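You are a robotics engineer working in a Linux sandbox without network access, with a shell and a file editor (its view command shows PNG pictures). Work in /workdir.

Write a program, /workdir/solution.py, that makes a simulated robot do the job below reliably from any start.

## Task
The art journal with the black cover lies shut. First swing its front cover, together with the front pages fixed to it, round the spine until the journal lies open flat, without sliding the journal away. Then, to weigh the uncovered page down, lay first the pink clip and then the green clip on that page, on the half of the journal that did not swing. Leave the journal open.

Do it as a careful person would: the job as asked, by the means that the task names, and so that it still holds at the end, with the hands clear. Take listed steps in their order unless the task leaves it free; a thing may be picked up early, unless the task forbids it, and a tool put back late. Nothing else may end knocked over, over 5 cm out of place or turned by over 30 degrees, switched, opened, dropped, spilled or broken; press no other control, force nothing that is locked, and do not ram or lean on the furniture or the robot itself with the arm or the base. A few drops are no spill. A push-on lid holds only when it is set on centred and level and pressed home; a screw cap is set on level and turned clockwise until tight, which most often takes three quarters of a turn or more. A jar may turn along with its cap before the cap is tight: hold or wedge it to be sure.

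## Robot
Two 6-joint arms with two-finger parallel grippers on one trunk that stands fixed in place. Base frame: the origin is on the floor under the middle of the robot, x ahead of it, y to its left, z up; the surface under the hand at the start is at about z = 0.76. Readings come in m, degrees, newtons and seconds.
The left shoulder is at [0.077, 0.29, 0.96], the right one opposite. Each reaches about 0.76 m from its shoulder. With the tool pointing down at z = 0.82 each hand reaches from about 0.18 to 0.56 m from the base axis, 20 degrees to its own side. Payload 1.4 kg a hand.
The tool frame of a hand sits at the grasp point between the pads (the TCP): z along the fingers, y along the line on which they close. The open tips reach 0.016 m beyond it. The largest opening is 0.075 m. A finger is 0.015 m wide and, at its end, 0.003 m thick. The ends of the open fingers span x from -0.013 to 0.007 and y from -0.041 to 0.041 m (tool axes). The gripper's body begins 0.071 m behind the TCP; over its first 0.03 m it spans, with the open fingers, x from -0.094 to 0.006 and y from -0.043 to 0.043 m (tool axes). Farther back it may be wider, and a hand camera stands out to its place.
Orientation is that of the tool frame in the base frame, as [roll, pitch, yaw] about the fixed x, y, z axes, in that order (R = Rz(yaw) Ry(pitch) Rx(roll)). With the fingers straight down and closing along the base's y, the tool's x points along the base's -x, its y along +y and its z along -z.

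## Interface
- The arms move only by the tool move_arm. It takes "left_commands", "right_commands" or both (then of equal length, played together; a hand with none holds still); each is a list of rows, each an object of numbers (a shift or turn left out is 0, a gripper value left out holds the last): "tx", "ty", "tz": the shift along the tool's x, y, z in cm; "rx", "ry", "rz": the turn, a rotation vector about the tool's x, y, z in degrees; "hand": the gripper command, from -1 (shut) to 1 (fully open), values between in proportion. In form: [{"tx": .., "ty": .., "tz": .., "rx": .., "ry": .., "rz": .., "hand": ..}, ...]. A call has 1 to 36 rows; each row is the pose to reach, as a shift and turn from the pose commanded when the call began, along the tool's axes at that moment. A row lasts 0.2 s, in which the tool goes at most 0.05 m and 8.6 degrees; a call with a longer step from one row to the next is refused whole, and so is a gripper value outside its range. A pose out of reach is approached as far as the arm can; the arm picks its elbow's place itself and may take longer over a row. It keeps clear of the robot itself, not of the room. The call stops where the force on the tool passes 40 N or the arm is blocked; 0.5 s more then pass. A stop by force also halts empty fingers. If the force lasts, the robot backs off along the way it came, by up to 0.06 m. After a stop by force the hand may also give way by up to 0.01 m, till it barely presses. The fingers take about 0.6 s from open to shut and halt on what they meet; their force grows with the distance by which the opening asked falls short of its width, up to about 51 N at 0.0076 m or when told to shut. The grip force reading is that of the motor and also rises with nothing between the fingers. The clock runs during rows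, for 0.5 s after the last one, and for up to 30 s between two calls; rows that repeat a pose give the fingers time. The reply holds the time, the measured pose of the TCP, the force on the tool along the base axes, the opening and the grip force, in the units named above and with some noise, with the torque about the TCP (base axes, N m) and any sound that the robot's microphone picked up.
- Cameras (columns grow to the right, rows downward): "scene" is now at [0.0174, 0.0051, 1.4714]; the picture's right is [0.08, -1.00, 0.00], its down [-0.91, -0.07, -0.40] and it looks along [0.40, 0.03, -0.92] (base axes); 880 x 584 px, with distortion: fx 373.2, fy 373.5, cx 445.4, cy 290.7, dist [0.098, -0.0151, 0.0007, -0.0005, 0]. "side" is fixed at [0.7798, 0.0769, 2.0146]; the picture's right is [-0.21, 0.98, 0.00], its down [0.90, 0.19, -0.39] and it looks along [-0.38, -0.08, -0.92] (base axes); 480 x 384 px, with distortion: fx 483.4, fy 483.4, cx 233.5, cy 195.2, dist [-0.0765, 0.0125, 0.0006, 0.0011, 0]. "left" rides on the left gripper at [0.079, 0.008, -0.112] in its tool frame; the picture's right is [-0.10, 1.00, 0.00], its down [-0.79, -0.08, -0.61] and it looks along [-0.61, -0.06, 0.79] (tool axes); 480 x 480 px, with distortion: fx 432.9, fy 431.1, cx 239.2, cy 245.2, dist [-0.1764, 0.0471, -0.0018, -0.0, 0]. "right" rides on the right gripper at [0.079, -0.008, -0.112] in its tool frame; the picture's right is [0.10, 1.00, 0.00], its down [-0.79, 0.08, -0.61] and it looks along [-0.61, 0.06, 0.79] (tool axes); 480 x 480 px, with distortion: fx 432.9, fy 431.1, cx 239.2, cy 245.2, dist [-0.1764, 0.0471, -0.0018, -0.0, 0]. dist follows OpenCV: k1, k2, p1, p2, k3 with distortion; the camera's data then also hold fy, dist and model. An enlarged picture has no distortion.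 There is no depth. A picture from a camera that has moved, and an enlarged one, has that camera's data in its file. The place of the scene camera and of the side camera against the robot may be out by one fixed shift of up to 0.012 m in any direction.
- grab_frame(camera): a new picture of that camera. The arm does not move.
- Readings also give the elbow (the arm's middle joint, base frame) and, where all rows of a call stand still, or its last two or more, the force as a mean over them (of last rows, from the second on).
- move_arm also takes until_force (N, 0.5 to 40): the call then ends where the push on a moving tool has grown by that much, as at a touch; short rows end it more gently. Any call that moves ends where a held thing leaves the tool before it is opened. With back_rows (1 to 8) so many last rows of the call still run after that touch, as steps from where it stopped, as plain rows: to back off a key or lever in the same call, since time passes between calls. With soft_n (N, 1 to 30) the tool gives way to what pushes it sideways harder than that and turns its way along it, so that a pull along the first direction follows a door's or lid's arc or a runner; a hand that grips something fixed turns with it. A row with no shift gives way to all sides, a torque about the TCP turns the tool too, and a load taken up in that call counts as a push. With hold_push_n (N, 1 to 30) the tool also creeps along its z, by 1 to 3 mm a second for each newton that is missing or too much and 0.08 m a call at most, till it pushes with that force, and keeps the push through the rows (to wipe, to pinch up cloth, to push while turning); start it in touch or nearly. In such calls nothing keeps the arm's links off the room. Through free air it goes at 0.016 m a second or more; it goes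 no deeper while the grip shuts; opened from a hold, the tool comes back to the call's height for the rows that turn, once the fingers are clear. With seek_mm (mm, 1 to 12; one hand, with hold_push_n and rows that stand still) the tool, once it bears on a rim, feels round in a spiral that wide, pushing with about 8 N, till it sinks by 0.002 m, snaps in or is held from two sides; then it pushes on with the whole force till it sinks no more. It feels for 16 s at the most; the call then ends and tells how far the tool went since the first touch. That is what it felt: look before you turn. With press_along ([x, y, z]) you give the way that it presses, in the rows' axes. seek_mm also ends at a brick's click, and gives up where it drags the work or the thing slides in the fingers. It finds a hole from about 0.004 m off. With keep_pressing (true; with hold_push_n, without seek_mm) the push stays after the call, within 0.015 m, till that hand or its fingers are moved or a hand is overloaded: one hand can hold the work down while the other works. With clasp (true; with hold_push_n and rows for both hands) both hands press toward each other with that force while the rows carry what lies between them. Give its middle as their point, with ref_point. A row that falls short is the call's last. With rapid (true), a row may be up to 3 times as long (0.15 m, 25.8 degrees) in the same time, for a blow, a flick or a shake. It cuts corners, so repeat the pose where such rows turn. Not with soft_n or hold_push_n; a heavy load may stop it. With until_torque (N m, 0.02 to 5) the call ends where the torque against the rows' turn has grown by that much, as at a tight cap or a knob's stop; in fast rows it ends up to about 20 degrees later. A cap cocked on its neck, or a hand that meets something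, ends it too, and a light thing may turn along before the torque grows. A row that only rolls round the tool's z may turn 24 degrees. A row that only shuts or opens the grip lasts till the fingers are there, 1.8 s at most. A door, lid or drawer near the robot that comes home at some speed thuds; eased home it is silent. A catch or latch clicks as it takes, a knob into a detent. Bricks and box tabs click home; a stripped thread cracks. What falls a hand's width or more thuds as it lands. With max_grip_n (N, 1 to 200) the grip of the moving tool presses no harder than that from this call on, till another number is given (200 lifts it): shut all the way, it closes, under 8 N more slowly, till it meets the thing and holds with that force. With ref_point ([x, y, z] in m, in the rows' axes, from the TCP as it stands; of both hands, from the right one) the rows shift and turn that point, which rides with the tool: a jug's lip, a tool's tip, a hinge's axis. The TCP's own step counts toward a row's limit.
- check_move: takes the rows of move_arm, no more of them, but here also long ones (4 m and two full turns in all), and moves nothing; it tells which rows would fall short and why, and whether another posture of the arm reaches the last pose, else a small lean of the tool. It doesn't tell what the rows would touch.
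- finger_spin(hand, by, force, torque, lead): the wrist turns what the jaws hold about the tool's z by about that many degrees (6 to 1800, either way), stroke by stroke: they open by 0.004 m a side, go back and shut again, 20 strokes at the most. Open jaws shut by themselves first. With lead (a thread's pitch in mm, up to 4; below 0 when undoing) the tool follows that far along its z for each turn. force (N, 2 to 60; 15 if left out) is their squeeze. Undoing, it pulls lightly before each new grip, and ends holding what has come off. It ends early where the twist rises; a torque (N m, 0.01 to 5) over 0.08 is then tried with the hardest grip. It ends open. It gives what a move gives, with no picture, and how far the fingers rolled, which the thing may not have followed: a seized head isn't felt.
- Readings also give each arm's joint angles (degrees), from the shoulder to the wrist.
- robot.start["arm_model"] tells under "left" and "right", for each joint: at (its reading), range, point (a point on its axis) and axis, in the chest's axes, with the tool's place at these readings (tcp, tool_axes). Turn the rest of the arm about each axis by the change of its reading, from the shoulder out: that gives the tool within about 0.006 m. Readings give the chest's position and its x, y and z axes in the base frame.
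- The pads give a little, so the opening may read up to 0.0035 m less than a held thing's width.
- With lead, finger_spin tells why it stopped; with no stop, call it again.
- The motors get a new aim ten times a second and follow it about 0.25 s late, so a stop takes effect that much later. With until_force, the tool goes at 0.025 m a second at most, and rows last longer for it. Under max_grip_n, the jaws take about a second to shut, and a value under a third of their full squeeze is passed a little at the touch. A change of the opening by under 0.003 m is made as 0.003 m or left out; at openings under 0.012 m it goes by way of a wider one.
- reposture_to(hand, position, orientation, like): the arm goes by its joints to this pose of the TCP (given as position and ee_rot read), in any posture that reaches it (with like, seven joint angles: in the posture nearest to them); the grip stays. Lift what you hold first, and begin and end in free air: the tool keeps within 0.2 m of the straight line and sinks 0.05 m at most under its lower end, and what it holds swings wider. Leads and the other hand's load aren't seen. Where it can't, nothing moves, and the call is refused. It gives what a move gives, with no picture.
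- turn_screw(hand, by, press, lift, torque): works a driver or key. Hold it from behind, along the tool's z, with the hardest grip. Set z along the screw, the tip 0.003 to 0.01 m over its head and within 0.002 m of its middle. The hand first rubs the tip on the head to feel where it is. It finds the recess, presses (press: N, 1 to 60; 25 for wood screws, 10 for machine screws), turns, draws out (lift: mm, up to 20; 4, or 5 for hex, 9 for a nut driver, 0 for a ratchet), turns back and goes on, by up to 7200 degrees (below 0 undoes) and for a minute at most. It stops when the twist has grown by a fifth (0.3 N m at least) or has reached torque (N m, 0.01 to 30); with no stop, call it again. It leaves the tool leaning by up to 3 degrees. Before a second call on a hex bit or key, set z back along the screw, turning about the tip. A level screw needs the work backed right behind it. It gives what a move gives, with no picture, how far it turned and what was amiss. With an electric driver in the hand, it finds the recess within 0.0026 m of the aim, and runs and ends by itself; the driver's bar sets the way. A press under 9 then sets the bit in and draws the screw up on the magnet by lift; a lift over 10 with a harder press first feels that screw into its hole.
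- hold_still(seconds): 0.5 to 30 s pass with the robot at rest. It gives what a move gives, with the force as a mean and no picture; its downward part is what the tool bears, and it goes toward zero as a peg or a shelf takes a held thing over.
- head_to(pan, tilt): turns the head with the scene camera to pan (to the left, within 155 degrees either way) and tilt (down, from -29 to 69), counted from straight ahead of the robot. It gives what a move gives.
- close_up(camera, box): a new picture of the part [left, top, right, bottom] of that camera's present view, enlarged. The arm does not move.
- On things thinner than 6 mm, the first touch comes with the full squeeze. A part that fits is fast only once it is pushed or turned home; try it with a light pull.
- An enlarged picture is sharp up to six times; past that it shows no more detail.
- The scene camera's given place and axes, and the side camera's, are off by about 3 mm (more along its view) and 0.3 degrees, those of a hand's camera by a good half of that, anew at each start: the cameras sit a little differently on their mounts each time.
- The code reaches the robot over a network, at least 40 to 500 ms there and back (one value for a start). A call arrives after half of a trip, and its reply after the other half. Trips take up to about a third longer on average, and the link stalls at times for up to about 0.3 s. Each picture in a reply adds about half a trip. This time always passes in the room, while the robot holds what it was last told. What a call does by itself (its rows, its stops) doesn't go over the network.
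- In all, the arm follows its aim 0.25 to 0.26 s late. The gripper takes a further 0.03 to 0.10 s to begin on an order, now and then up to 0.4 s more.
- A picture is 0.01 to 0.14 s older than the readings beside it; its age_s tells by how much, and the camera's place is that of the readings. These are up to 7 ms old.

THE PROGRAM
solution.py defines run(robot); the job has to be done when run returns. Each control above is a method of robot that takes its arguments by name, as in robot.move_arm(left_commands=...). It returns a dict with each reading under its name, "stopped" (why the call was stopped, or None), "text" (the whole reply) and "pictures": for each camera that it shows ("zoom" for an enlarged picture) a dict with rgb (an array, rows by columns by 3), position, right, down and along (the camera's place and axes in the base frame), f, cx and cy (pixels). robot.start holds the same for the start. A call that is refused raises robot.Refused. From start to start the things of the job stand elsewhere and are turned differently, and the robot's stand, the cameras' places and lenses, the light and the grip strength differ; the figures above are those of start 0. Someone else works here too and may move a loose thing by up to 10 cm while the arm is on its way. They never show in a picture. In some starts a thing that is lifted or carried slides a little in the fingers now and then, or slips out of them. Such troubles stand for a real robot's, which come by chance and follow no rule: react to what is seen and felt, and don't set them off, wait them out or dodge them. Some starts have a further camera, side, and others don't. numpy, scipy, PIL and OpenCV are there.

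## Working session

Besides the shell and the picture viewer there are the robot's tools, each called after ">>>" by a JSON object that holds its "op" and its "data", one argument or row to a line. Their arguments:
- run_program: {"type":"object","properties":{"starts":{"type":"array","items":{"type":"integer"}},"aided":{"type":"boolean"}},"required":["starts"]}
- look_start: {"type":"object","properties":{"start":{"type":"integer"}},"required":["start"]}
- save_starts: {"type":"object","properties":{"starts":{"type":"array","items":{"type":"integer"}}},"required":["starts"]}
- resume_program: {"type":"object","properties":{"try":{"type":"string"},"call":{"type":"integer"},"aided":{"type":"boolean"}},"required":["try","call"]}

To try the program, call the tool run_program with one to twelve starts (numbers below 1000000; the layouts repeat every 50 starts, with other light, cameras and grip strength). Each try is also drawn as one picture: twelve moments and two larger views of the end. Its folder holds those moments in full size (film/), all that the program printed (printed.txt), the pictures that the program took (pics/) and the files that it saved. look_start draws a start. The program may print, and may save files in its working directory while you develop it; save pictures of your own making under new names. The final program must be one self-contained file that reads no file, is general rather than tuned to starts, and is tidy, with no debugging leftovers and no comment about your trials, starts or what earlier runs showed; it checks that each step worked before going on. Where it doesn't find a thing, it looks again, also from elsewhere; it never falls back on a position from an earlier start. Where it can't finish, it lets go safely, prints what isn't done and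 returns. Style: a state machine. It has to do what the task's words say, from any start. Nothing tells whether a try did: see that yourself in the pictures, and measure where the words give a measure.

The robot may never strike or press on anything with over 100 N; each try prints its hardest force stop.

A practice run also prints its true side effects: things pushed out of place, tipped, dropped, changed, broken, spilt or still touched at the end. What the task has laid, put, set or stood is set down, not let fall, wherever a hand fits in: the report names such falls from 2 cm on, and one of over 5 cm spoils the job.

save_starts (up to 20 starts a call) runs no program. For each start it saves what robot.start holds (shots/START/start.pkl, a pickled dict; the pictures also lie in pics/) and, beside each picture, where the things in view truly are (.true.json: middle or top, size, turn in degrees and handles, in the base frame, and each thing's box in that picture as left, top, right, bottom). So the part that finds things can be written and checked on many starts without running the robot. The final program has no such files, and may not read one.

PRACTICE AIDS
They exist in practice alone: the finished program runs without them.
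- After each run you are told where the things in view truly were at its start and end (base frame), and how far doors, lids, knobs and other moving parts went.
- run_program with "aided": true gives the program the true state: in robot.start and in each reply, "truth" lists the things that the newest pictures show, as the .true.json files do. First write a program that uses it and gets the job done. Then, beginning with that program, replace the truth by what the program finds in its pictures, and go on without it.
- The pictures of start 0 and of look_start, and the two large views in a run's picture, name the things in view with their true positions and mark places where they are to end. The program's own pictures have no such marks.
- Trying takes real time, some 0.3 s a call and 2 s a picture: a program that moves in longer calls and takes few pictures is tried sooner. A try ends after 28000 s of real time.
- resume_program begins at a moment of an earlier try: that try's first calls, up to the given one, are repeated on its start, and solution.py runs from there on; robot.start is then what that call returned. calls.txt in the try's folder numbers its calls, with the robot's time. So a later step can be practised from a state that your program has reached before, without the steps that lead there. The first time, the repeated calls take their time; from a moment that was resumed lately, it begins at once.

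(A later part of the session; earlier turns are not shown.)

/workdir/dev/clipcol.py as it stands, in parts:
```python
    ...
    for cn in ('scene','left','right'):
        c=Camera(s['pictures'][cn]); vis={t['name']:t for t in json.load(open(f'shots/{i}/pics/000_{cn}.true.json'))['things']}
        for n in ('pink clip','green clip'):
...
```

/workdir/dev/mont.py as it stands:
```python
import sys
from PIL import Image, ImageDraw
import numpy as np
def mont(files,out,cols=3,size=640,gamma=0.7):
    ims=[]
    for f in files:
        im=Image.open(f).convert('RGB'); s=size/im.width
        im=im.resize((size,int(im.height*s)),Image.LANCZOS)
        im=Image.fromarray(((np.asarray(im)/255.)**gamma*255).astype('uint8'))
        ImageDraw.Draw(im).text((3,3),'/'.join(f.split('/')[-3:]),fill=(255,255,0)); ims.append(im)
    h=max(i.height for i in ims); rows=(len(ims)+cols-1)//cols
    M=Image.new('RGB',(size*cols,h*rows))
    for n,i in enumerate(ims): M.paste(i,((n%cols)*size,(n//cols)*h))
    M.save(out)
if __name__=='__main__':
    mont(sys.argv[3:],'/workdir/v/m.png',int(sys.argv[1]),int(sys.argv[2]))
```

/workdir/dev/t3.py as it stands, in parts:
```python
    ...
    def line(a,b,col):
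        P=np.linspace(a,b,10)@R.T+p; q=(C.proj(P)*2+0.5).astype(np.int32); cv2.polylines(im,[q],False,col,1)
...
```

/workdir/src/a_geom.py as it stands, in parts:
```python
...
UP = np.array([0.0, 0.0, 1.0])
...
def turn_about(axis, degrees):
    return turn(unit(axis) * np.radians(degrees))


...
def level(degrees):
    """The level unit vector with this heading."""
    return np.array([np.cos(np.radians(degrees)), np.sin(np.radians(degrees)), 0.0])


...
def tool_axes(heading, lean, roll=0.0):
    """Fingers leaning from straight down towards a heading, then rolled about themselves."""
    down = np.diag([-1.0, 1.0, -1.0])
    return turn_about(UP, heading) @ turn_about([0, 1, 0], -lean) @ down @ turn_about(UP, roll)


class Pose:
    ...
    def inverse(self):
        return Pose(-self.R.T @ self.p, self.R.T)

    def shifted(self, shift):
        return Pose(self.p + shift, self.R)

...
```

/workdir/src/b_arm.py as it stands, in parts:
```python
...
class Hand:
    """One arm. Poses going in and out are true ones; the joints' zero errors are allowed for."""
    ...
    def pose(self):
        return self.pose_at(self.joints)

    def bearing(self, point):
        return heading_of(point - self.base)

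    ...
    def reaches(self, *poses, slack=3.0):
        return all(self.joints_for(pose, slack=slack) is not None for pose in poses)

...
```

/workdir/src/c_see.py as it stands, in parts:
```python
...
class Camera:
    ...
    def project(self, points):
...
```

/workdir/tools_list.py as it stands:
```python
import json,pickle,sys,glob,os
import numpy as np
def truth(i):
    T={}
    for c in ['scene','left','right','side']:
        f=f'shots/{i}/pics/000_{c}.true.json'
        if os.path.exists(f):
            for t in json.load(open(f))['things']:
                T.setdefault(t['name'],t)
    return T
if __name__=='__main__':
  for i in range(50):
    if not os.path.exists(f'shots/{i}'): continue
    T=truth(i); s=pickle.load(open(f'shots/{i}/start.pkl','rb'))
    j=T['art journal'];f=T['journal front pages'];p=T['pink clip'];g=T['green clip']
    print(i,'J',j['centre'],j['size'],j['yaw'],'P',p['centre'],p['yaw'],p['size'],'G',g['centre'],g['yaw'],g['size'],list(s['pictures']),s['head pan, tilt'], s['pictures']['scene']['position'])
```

```bash
cd /workdir && python dev/mont.py 2 880 runs/006_start0/pics/053_zoom.png runs/006_start0/pics/054_zoom.png; python - <<'EOF'
import pickle
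s=pickle.load(open('shots/0/start.pkl','rb'))
print(s['arm_model']['right'])
EOF
cat runs/006_start0/printed.txt | tail -60
```

```text
{'at': [29.28, 12.55, 0.0, 84.78, 82.33, 90.34, 28.99], 'range': [[-148.0, 173.0], [-88.0, 118.0], [0.0, 0.0], [2.0, 175.0], [-88.0, 88.0], [2.0, 178.0], [-118.0, 118.0]], 'point': [[0.06, -0.3, -0.0409], [0.0774, -0.2902, 0.0], [0.0774, -0.2902, 0.0], [0.1275, -0.2621, 0.2577], [0.3461, -0.1395, 0.2859], [0.3809, -0.12, 0.2122], [0.3468, -0.1394, 0.1766]], 'axis': [[0.0, 0.0, 1.0], [-0.4892, 0.8722, 0.0], [0.0, 0.0, 0.0], [-0.4892, 0.8722, 0.0], [-0.4892, 0.8722, 0.0], [-0.8722, -0.4891, -0.0059], [0.008, -0.0022, -1.0]], 'slides': [False, False, False, False, False, False, False], 'tcp': [0.3038, -0.1399, 0.0453], 'tool_axes': [[-1.0, -0.0052, -0.008], [-0.0051, 1.0, -0.0023], [0.008, -0.0022, -1.0]]}
  # 4 journal front pages (-0.0, [0.556, 0.084, 0.774])
  # 4 pink clip ([0.316, -0.235, 0.768], 152.0, 0)
  # 4 green clip ([0.298, -0.018, 0.768], -119.0, 0)
J [0.5566865  0.07887191 0.76613423] -133.90688789646717 [-0.21859582  0.41189385]
  # 8 written journal page -0.0
  # 8 blank journal page -0.0
left 20 [-0.3  0.3 -0.3  3.4 -0.1 -0.4] [ 8.7 -1.8  1.5]
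right 20 [-1.1  0.3  0.1  1.9 -0.7 -1.3] [ 7.1 -3.8  0.5]
relook [-0.9  3.7  4.2] [ 0.7  0.1 -0.5]
tip [165.3 -12.2  -3.2]
tip [165.4 -11.7  -5.6]
relook [1.7 1.7 0.1] [-0.1 -0.1 -0.3]
tip [164.9 -15.7  -6. ]
tip [146.5 -12.1  -3.9]
tip [147.  -11.9  -9.3]
relook [-1.1 -0.4  0.5] [-0.1 -0.1  0.1]
tip [149.1 -13.7 -10.2]
tip [145.8 -11.9  32.1]
  # 23 journal front pages (11.7, [0.556, 0.084, 0.774])
tip [109.1 -10.6  80.5]
  # 25 journal front pages (34.3, [0.559, 0.087, 0.774])
  # 29 journal front pages (34.2, [0.559, 0.086, 0.774])
  # 33 journal front pages (33.4, [0.559, 0.086, 0.774])
  # 36 journal front pages (121.7, [0.561, 0.086, 0.774])
  # 38 journal front pages (168.8, [0.56, 0.086, 0.774])
low 0.7661703578993018
  # 40 journal front pages (176.2, [0.56, 0.086, 0.774])
  # 42 journal front pages (182.1, [0.56, 0.086, 0.774])
```

View /workdir/v/m.png

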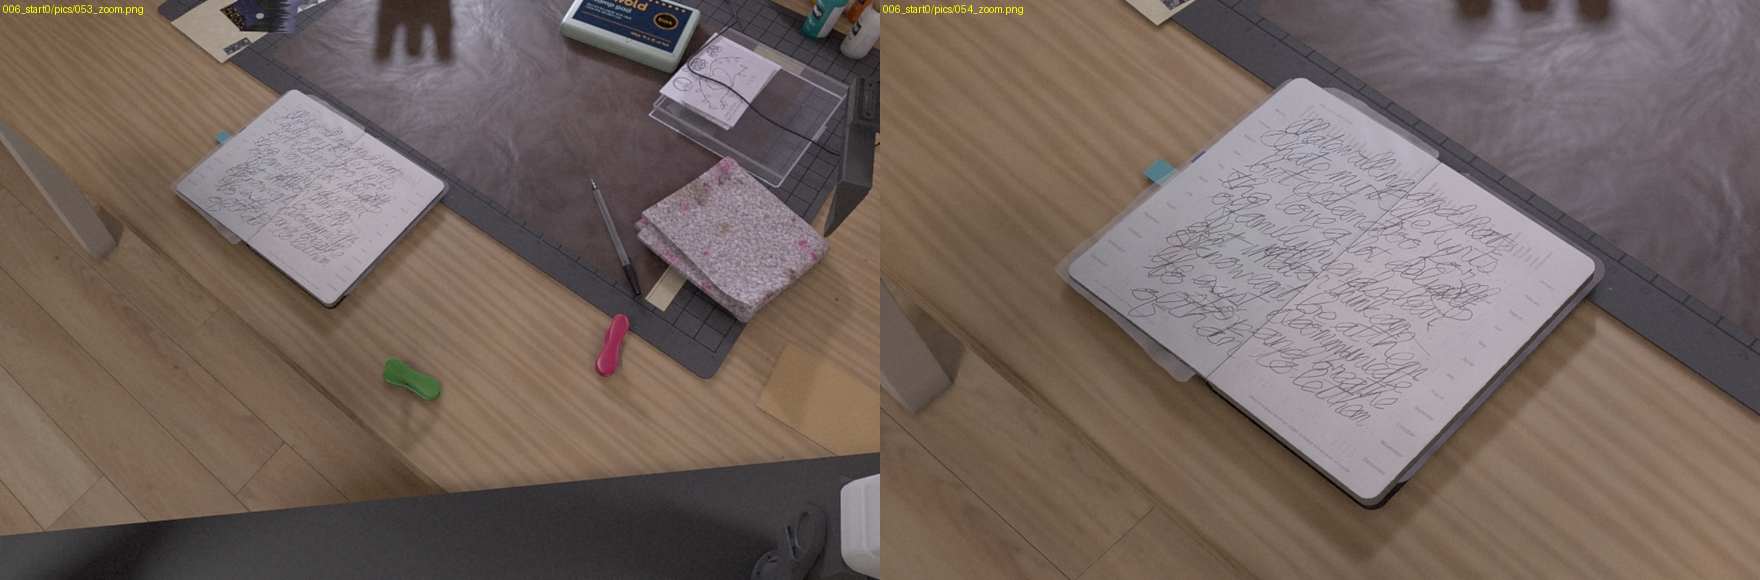

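```bash
cd /workdir && ls runs/006_start0/pics/*.png | tr '\n' ' '; python dev/mont.py 5 380 $(ls runs/006_start0/pics/0[1-4]*.png | head -20)
```

```text
runs/006_start0/pics/000_left.png runs/006_start0/pics/000_right.png runs/006_start0/pics/000_scene.png runs/006_start0/pics/000_side.png runs/006_start0/pics/005_scene.png runs/006_start0/pics/006_zoom.png runs/006_start0/pics/007_zoom.png runs/006_start0/pics/009_left.png runs/006_start0/pics/012_right.png runs/006_start0/pics/016_right.png runs/006_start0/pics/019_right.png runs/006_start0/pics/025_right.png runs/006_start0/pics/027_right.png runs/006_start0/pics/030_right.png runs/006_start0/pics/031_left.png runs/006_start0/pics/032_zoom.png runs/006_start0/pics/034_left.png runs/006_start0/pics/036_left.png runs/006_start0/pics/038_left.png runs/006_start0/pics/042_left.png runs/006_start0/pics/045_left.png runs/006_start0/pics/047_left.png runs/006_start0/pics/049_left.png runs/006_start0/pics/053_zoom.png runs/006_start0/pics/054_zoom.png 
```

View /workdir/v/m.png

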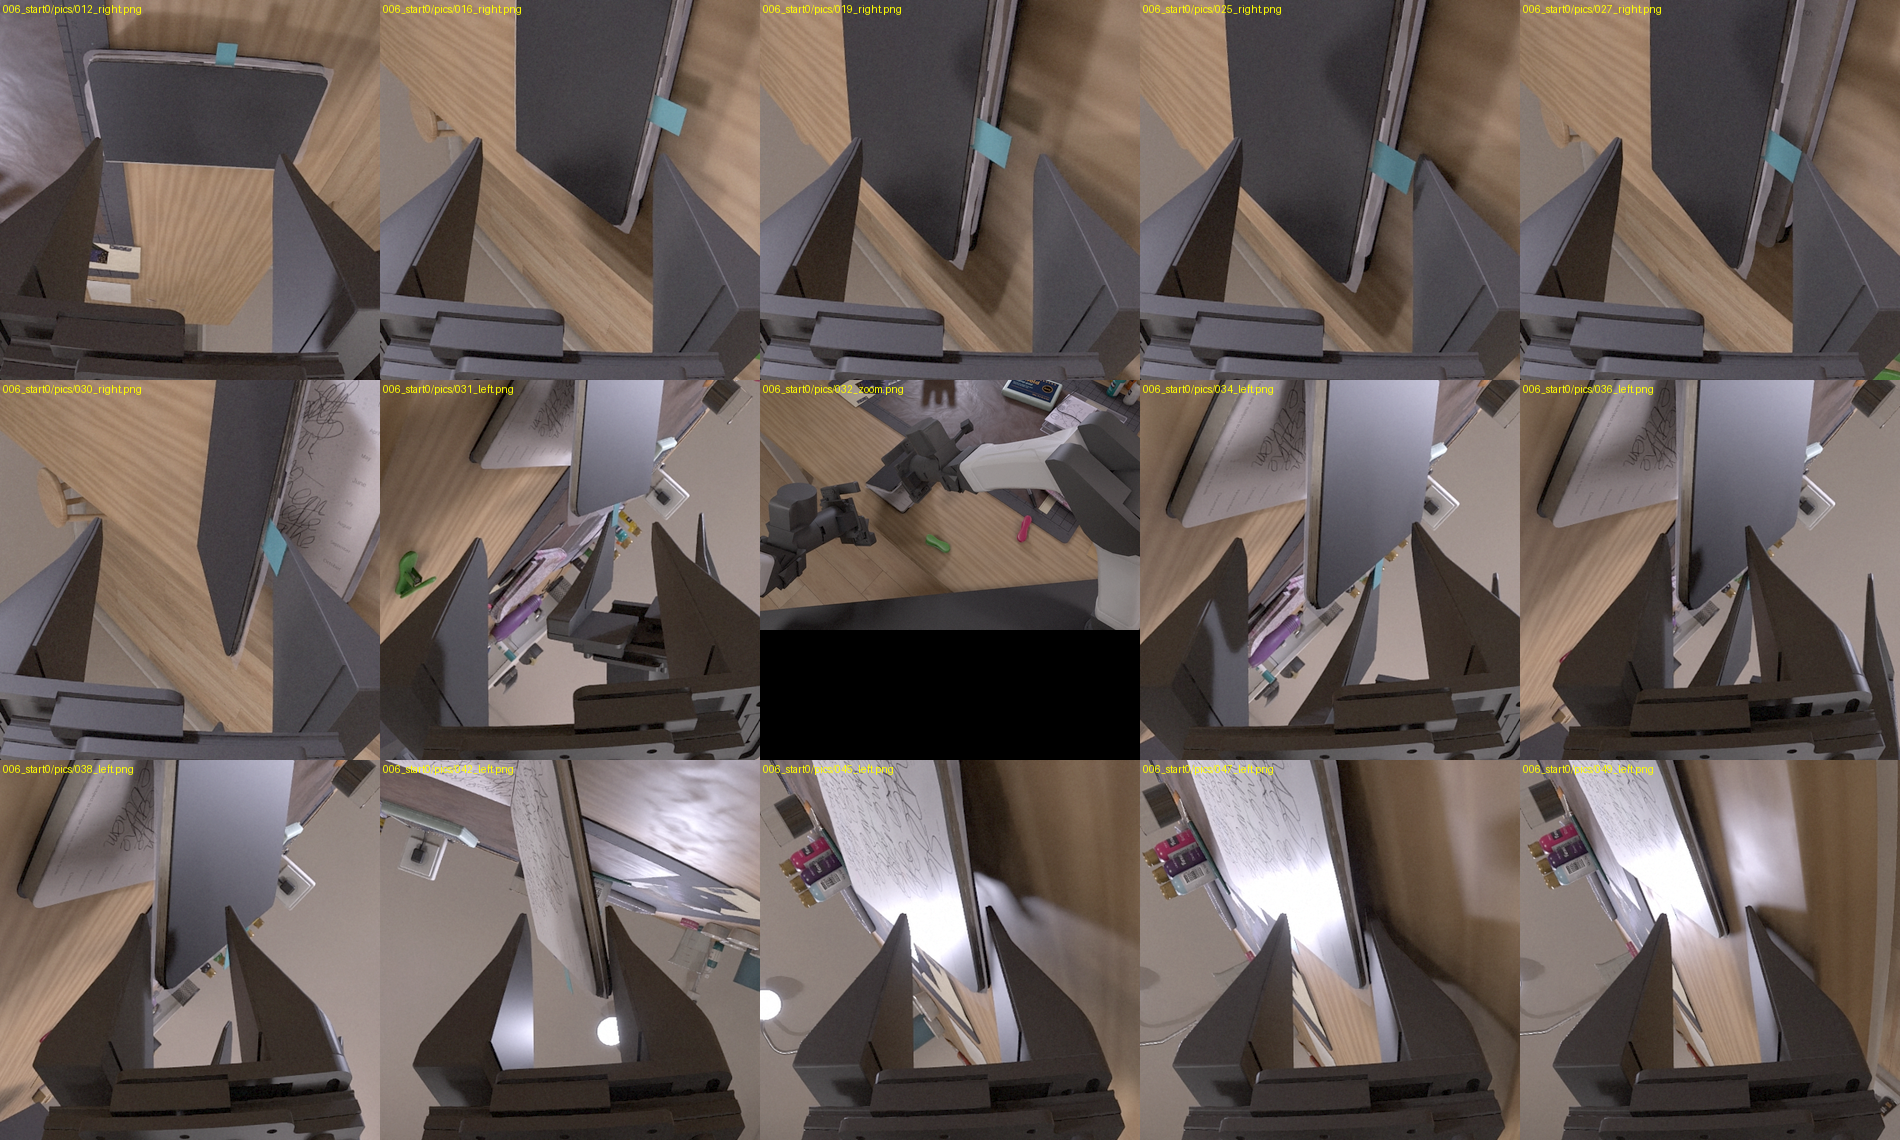

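```bash
cd /workdir && cat > dev/feas.py <<'EOF'
import pickle,sys,json,types
for f in ('a_geom','b_arm','c_see','d_clip'): exec(open(f'src/{f}.py').read())
from tools_list import truth
for i in range(30):
    s=pickle.load(open(f'shots/{i}/start.pkl','rb')); T=truth(i)
    H={k:Hand(types.SimpleNamespace(start=s),k) for k in ('left','right')}
    J=Pose(T['journal front pages']['pivot'],turn_about(UP,T['art journal']['yaw']))
    out=f'{i:2d} '
    leans=(-10,0,10,15,20,25,30,35,40)
    for k in ('right',):
        h=H[k]
        for y in (-0.04,0.04):
            p=J([0.085,y,0.016]); ok=[l for l in leans if any(h.reaches(Pose(p,tool_axes(h.bearing(p)+d,l)),Pose(p+UP*0.03,tool_axes(h.bearing(p)+d,l)),slack=2) for d in (0,))]
            out+=f'place{min(ok) if ok else None}({np.linalg.norm((p-h.base)[:2]):.2f}) '
    for n in ('pink clip','green clip'):
        p=np.r_[T[n]['centre'][:2],0.778]; out+=' | '+n[0]+' '+str((J.inverse()(p)[:2]*1000).round().astype(int))+f" {(T[n]['yaw']-J.heading)%180:.0f} "
        for k in ('right','left'):
            h=H[k]
            for hd in (T[n]['yaw'],T[n]['yaw']+180):
                ok=[l for l in leans if h.reaches(Pose(p,tool_axes(hd,l)),Pose(p+UP*0.04,tool_axes(hd,l)),slack=2)]
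                if ok: out+=f" {k[0]}{(hd-h.bearing(p)+180)%360-180:.0f}:{min(ok)}..{max(ok)}"
        d=[]
        for o in ('ballpoint pen','pen cap'):
            if o in T:
                a=np.array(T[o]['centre'])+np.linspace(-.5,.5,20)[:,None]*T[o]['size'][0]*level(T[o]['yaw']); b=p+np.linspace(-.03,.03,9)[:,None]*level(T[n]['yaw'])
                d.append(np.linalg.norm(a[:,None,:2]-b[None,:,:2],axis=2).min())
        if d and min(d)<0.05: out+=f' PEN{min(d)*1000:.0f}'
    print(out)
EOF
time python dev/feas.py
```

```text
 0 place15(0.54) place20(0.55)  | p [396  49] 106  r-42:-10..40 l36:35..40 | g [ 253 -115] 15  r11:-10..40 l-66:-10..40 l114:-10..15
 1 place30(0.60) place35(0.62)  | p [231  64] 155  r3:10..40 | g [331  31] 109  r-41:-10..40 l27:40..40
 2 place20(0.55) place25(0.57)  | p [299  49] 83  r-63:-10..40 r117:-10..10 l2:40..40 | g [194 -25] 42  r-120:-10..0 r60:-10..40 l-48:25..40
 3 place20(0.55) place25(0.57)  | p [332  -4] 130  r-21:-10..40 | g [279  69] 143  r-2:-10..40
 4 place10(0.49) place10(0.51)  | p [ 279 -100] 70  r73:-10..40 r-107:-10..25 l-3:0..40 | g [184  69] 65  r-89:-10..40 r91:-10..40 l-21:35..40
 5 place15(0.53) place20(0.54)  | p [267  73] 99  r120:-10..0 r-60:-10..40 l16:25..40 | g [308  35] 93  r-69:-10..40 r111:-10..20 l15:15..40
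 6 place30(0.60) place35(0.62)  | p [395   0] 2  r33:-10..40 | g [269 -69] 150  r-16:-10..40 l63:10..40 l-117:-10..0
 7 place30(0.59) place30(0.60)  | p [254 -71] 102  r108:-10..25 r-72:-10..40 l13:0..40 | g [268  71] 125  r-30:-10..40 l37:40..40
 8 place15(0.54) place20(0.56)  | p [300  89] 172  r25:-10..40 | g [292 -50] 90  r-79:-10..40 r101:-10..35 l11:10..40
 9 place15(0.54) place20(0.56)  | p [ 231 -117] 35  r35:-10..40 l-50:-10..40 | g [166  30] 97  r-65:-10..40 r115:-10..15 l4:25..40
10 place20(0.56) place25(0.58)  | p [349 -43] 63  r78:-10..40 r-102:-10..30 l-10:10..40 | g [209 -67] 123  r-50:-10..40 l34:0..40
11 place10(0.49) place10(0.51)  | p [ 214 -103] 39  r41:-10..40 l-42:-10..40 | g [296  51] 140  r-9:-10..40
12 place15(0.53) place20(0.54)  | p [350 -52] 101  r-76:-10..40 r104:-10..30 l30:0..40 | g [298   1] 85  r-83:-10..40 r97:-10..40 l7:10..40
13 place10(0.49) place10(0.51)  | p [321 -16] 13  r35:-10..40 l122:-10..-10 l-58:25..40 | g [226   1] 138  r-23:-10..40 l56:20..40
14 place15(0.54) place20(0.56)  | p [245  57] 102  r-53:-10..40 l17:30..40 | g [223 -84] 75  r-101:-10..40 r79:-10..40 l-12:0..40
15 place20(0.55) place25(0.57)  | p [395   8] 177  r35:-10..40 | g [284 -11] 10  r35:-10..40
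16 place20(0.56) place25(0.58)  | p [366 -56] 126  r-36:-10..40 l53:15..40 | g [197 -51] 48  r60:-10..40 r-120:-10..0 l-43:10..40
17 place20(0.55) place25(0.57)  | p [216  81] 133  r-16:0..40 | g [264  21] 173  r21:-10..40
18 place15(0.54) place20(0.56)  | p [211 -85] 80  r84:-10..40 r-96:-10..40 l-8:0..40 | g [323  -6] 152  r-8:-10..40
19 place10(0.51) place15(0.54)  | p [228   9] 132  r-19:-10..40 l51:40..40 | g [246 -93] 124  r-41:-10..40 l47:10..40
20 place10(0.50) place15(0.53)  | p [ 293 -103] 78  r91:-10..40 r-89:-10..40 l5:10..40 | g [238 -58] 67  r85:-10..40 r-95:-10..40 l-13:15..40
21 place10(0.49) place10(0.50)  | p [275 -32] 17  r23:-10..40 l123:-10..-10 l-57:0..40 | g [178 -93] 48  r44:-10..40 l-37:-10..40
22 place15(0.54) place20(0.56)  | p [189  16] 129  r-34:0..40 l38:20..40 | g [192 -59] 17  r25:-10..40 l106:-10..30 l-74:-10..40
23 place30(0.59) place30(0.61)  | p [326 -64] 76  r84:-10..40 r-96:-10..40 l-4:10..40 | g [177  60] 43  r-117:-10..0 r63:10..40
24 place10(0.49) place10(0.51)  | p [336  13] 164  r13:-10..40 | g [202 -47] 43  r53:-10..40 l-40:10..40
25 place15(0.54) place20(0.56)  | p [239 -16] 176  r11:-10..40 | g [218  86] 161  r8:0..40
26 place30(0.59) place30(0.60)  | p [368 -59] 93  r104:-10..30 r-76:-10..40 l17:10..40 | g [330  44] 49  r74:-10..40 r-106:-10..30 l-33:30..40
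27 place15(0.54) place20(0.56)  | p [230 -15] 8  r22:-10..40 l-78:15..40 l102:-10..0 | g [186  74] 137  r-19:0..40
28 place10(0.50) place15(0.53)  | p [304 -40] 163  r8:-10..40 | g [211  39] 49  r-101:-10..35 r79:-10..40
29 place30(0.59) place30(0.60)  | p [293 -19] 105  r119:-10..0 r-61:-10..40 l20:15..40 | g [199 -40] 104  r-67:-10..40 r113:-10..15 l9:10..40
real	0m17.433s
user	0m16.706s
sys	0m0.277s
```

```bash
cd /workdir && python - <<'EOF'
import pickle,glob,re,collections
from tools_list import truth
seen=collections.Counter()
for f in glob.glob('runs/*/log.pkl'):
    for e in pickle.load(open(f,'rb')):
        r=e[2] if isinstance(e,tuple) else e
        if isinstance(r,dict) and 'text' in r:
            for l in r['text'].split('\n'):
                seen[re.sub(r'-?[\d.]+','#',l)[:230]]+=1
for l,c in seen.most_common(60): print(c,l)
print([(truth(i)['journal front pages']['pivot'][2],truth(i)['pink clip']['centre'][2],truth(i)['green clip']['centre'][2]) for i in range(30)])
T=truth(0)
for n,t in T.items(): print(n,t.get('centre'),t.get('size'))
EOF
grep -h -i "short\|reach" runs/*/printed.txt runs/*/calls.txt | head; head -20 runs/006_start0/calls.txt
```

```text
55 taken
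50 time: #
50 left_position: [#, #, #]
50 left_ee_rot: [#, #, #]
50 left_wrist_force: [#, #, #]
50 left_moment: [#, #, #]
50 left_width: #
50 left_gripper_force: #
50 left_joint angles: [#, #, #, #, #, #, #]
50 left_elbow: [#, #, #]
50 right_position: [#, #, #]
50 right_ee_rot: [#, #, #]
50 right_wrist_force: [#, #, #]
50 right_moment: [#, #, #]
50 right_width: #
50 right_gripper_force: #
50 right_joint angles: [#, #, #, #, #, #, #]
50 right_elbow: [#, #, #]
50 chest position: [#, #, #]
50 chest axes: [[#, #, #], [#, #, #], [#, #, #]]
50 head pan, tilt: [#, #]
33 right joints allow a turn about the tool's z of: [#, #]
20 # times; it has an f, cx and cy of its own
12 left joints allow a turn about the tool's z of: [#, #]
1 left_mean force: [#, #, #]
1 right_mean force: [#, #, #]
[(0.774, 0.768, 0.768), (0.774, 0.768, 0.768), (0.774, 0.768, 0.768), (0.774, 0.768, 0.768), (0.774, 0.768, 0.768), (0.774, 0.768, 0.768), (0.774, 0.768, 0.768), (0.774, 0.768, 0.768), (0.774, 0.768, 0.768), (0.774, 0.768, 0.768), (0.774, 0.768, 0.768), (0.774, 0.768, 0.768), (0.774, 0.768, 0.768), (0.774, 0.768, 0.768), (0.774, 0.768, 0.768), (0.774, 0.768, 0.768), (0.774, 0.768, 0.768), (0.774, 0.77, 0.768), (0.774, 0.768, 0.768), (0.772, 0.768, 0.768), (0.774, 0.768, 0.768), (0.774, 0.768, 0.768), (0.774, 0.768, 0.768), (0.774, 0.768, 0.768), (0.774, 0.768, 0.768), (0.774, 0.768, 0.768), (0.774, 0.768, 0.768), (0.774, 0.768, 0.768), (0.774, 0.768, 0.768), (0.774, 0.768, 0.768)]
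journal front pages [0.508, 0.035, 0.777] None
pink clip [0.316, -0.235, 0.768] [0.062, 0.018, 0.016]
art journal [0.51, 0.033, 0.767] [0.137, 0.22, 0.011]
green clip [0.298, -0.018, 0.768] [0.062, 0.018, 0.016]
pink clip jaw [0.313, -0.234, 0.778] None
green clip jaw [0.296, -0.02, 0.778] None
pen cap [0.401, -0.28, 0.769] [0.011, 0.013, 0.049]
ballpoint pen [0.469, -0.272, 0.768] [0.007, 0.008, 0.144]
written journal page [0.509, 0.036, 0.773] None
blank journal page [0.509, 0.036, 0.773] None
paint towel [0.439, -0.409, 0.774] None
kraft art board [0.231, -0.45, 0.761] [0.09, 0.13, 0.001]
1 2.2 s move_arm
2 4.4 s move_arm
3 5.5 s head_to
4 5.6 s grab_frame
5 5.7 s close_up
6 5.9 s close_up
7 9.0 s move_arm
8 9.0 s grab_frame
9 12.7 s move_arm
10 12.8 s grab_frame
11 15.5 s move_arm
12 19.1 s move_arm
13 19.1 s grab_frame
14 20.4 s move_arm
15 21.1 s move_arm
16 21.2 s grab_frame
17 22.6 s move_arm
18 23.4 s move_arm
19 24.2 s move_arm
20 24.9 s move_arm
```

```bash
cd /workdir && cat > dev/openview.py <<'EOF'
import pickle,sys,json,types
for f in ('a_geom','b_arm','c_see','d_clip'): exec(open(f'src/{f}.py').read())
L=pickle.load(open('runs/006_start0/log.pkl','rb'))
r=L[-1][2]; c=Camera(r['pictures']['zoom']); T={t['name']:t for t in r['truth']}
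print(T['art journal'],T['journal front pages'])
c.pose=c.pose.shifted([-0.0007,0.005,0.0074])
J=Pose(T['journal front pages']['pivot'],turn_about(UP,T['art journal']['yaw']))
xs=np.arange(-0.18,0.17,0.0005); ys=np.arange(0.13,-0.13,-0.0005)
X,Y=np.meshgrid(xs,ys); Z=np.where(X<0,X*np.sin(np.radians(2)),0)
px=c.project(J(np.stack([X,Y,Z],-1).reshape(-1,3))).reshape(X.shape+(2,)).astype(np.float32)
im=cv2.remap(c.rgb,px,None,cv2.INTER_LINEAR); im=(np.clip(im/255,0,1)**0.7*255).astype(np.uint8)
g=np.repeat(cv2.remap(c.rgb.min(2),px,None,cv2.INTER_LINEAR)[...,None],3,2); g=np.clip(g*1.6,0,255).astype(np.uint8)
for I in (im,g):
    for x in (-0.15,-0.13,0,0.13): cv2.line(I,(int((x+0.18)*2000),0),(int((x+0.18)*2000),520),(255,0,0),1)
    for y in (-0.105,0,0.105): cv2.line(I,(0,int((0.13-y)*2000)),(700,int((0.13-y)*2000)),(255,0,0),1)
cv2.imwrite('v/m.png',np.hstack([im,g])[...,::-1])
EOF
python dev/openview.py
```

```text
{'name': 'art journal', 'centre': [0.514, 0.035, 0.767], 'size': [0.137, 0.22, 0.011], 'yaw': -134.0, 'tilt': 1, 'foot_top_z': [0.76, 0.774]} {'name': 'journal front pages', 'centre': [0.608, 0.134, 0.768], 'handles': [[0.618, 0.216, 0.764]], 'moves': 'turns', 'axis': [-0.72, 0.7, -0.02], 'pivot': [0.56, 0.086, 0.774], 'now': 182.1, 'shut_open': [0.0, 183.0]}
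```

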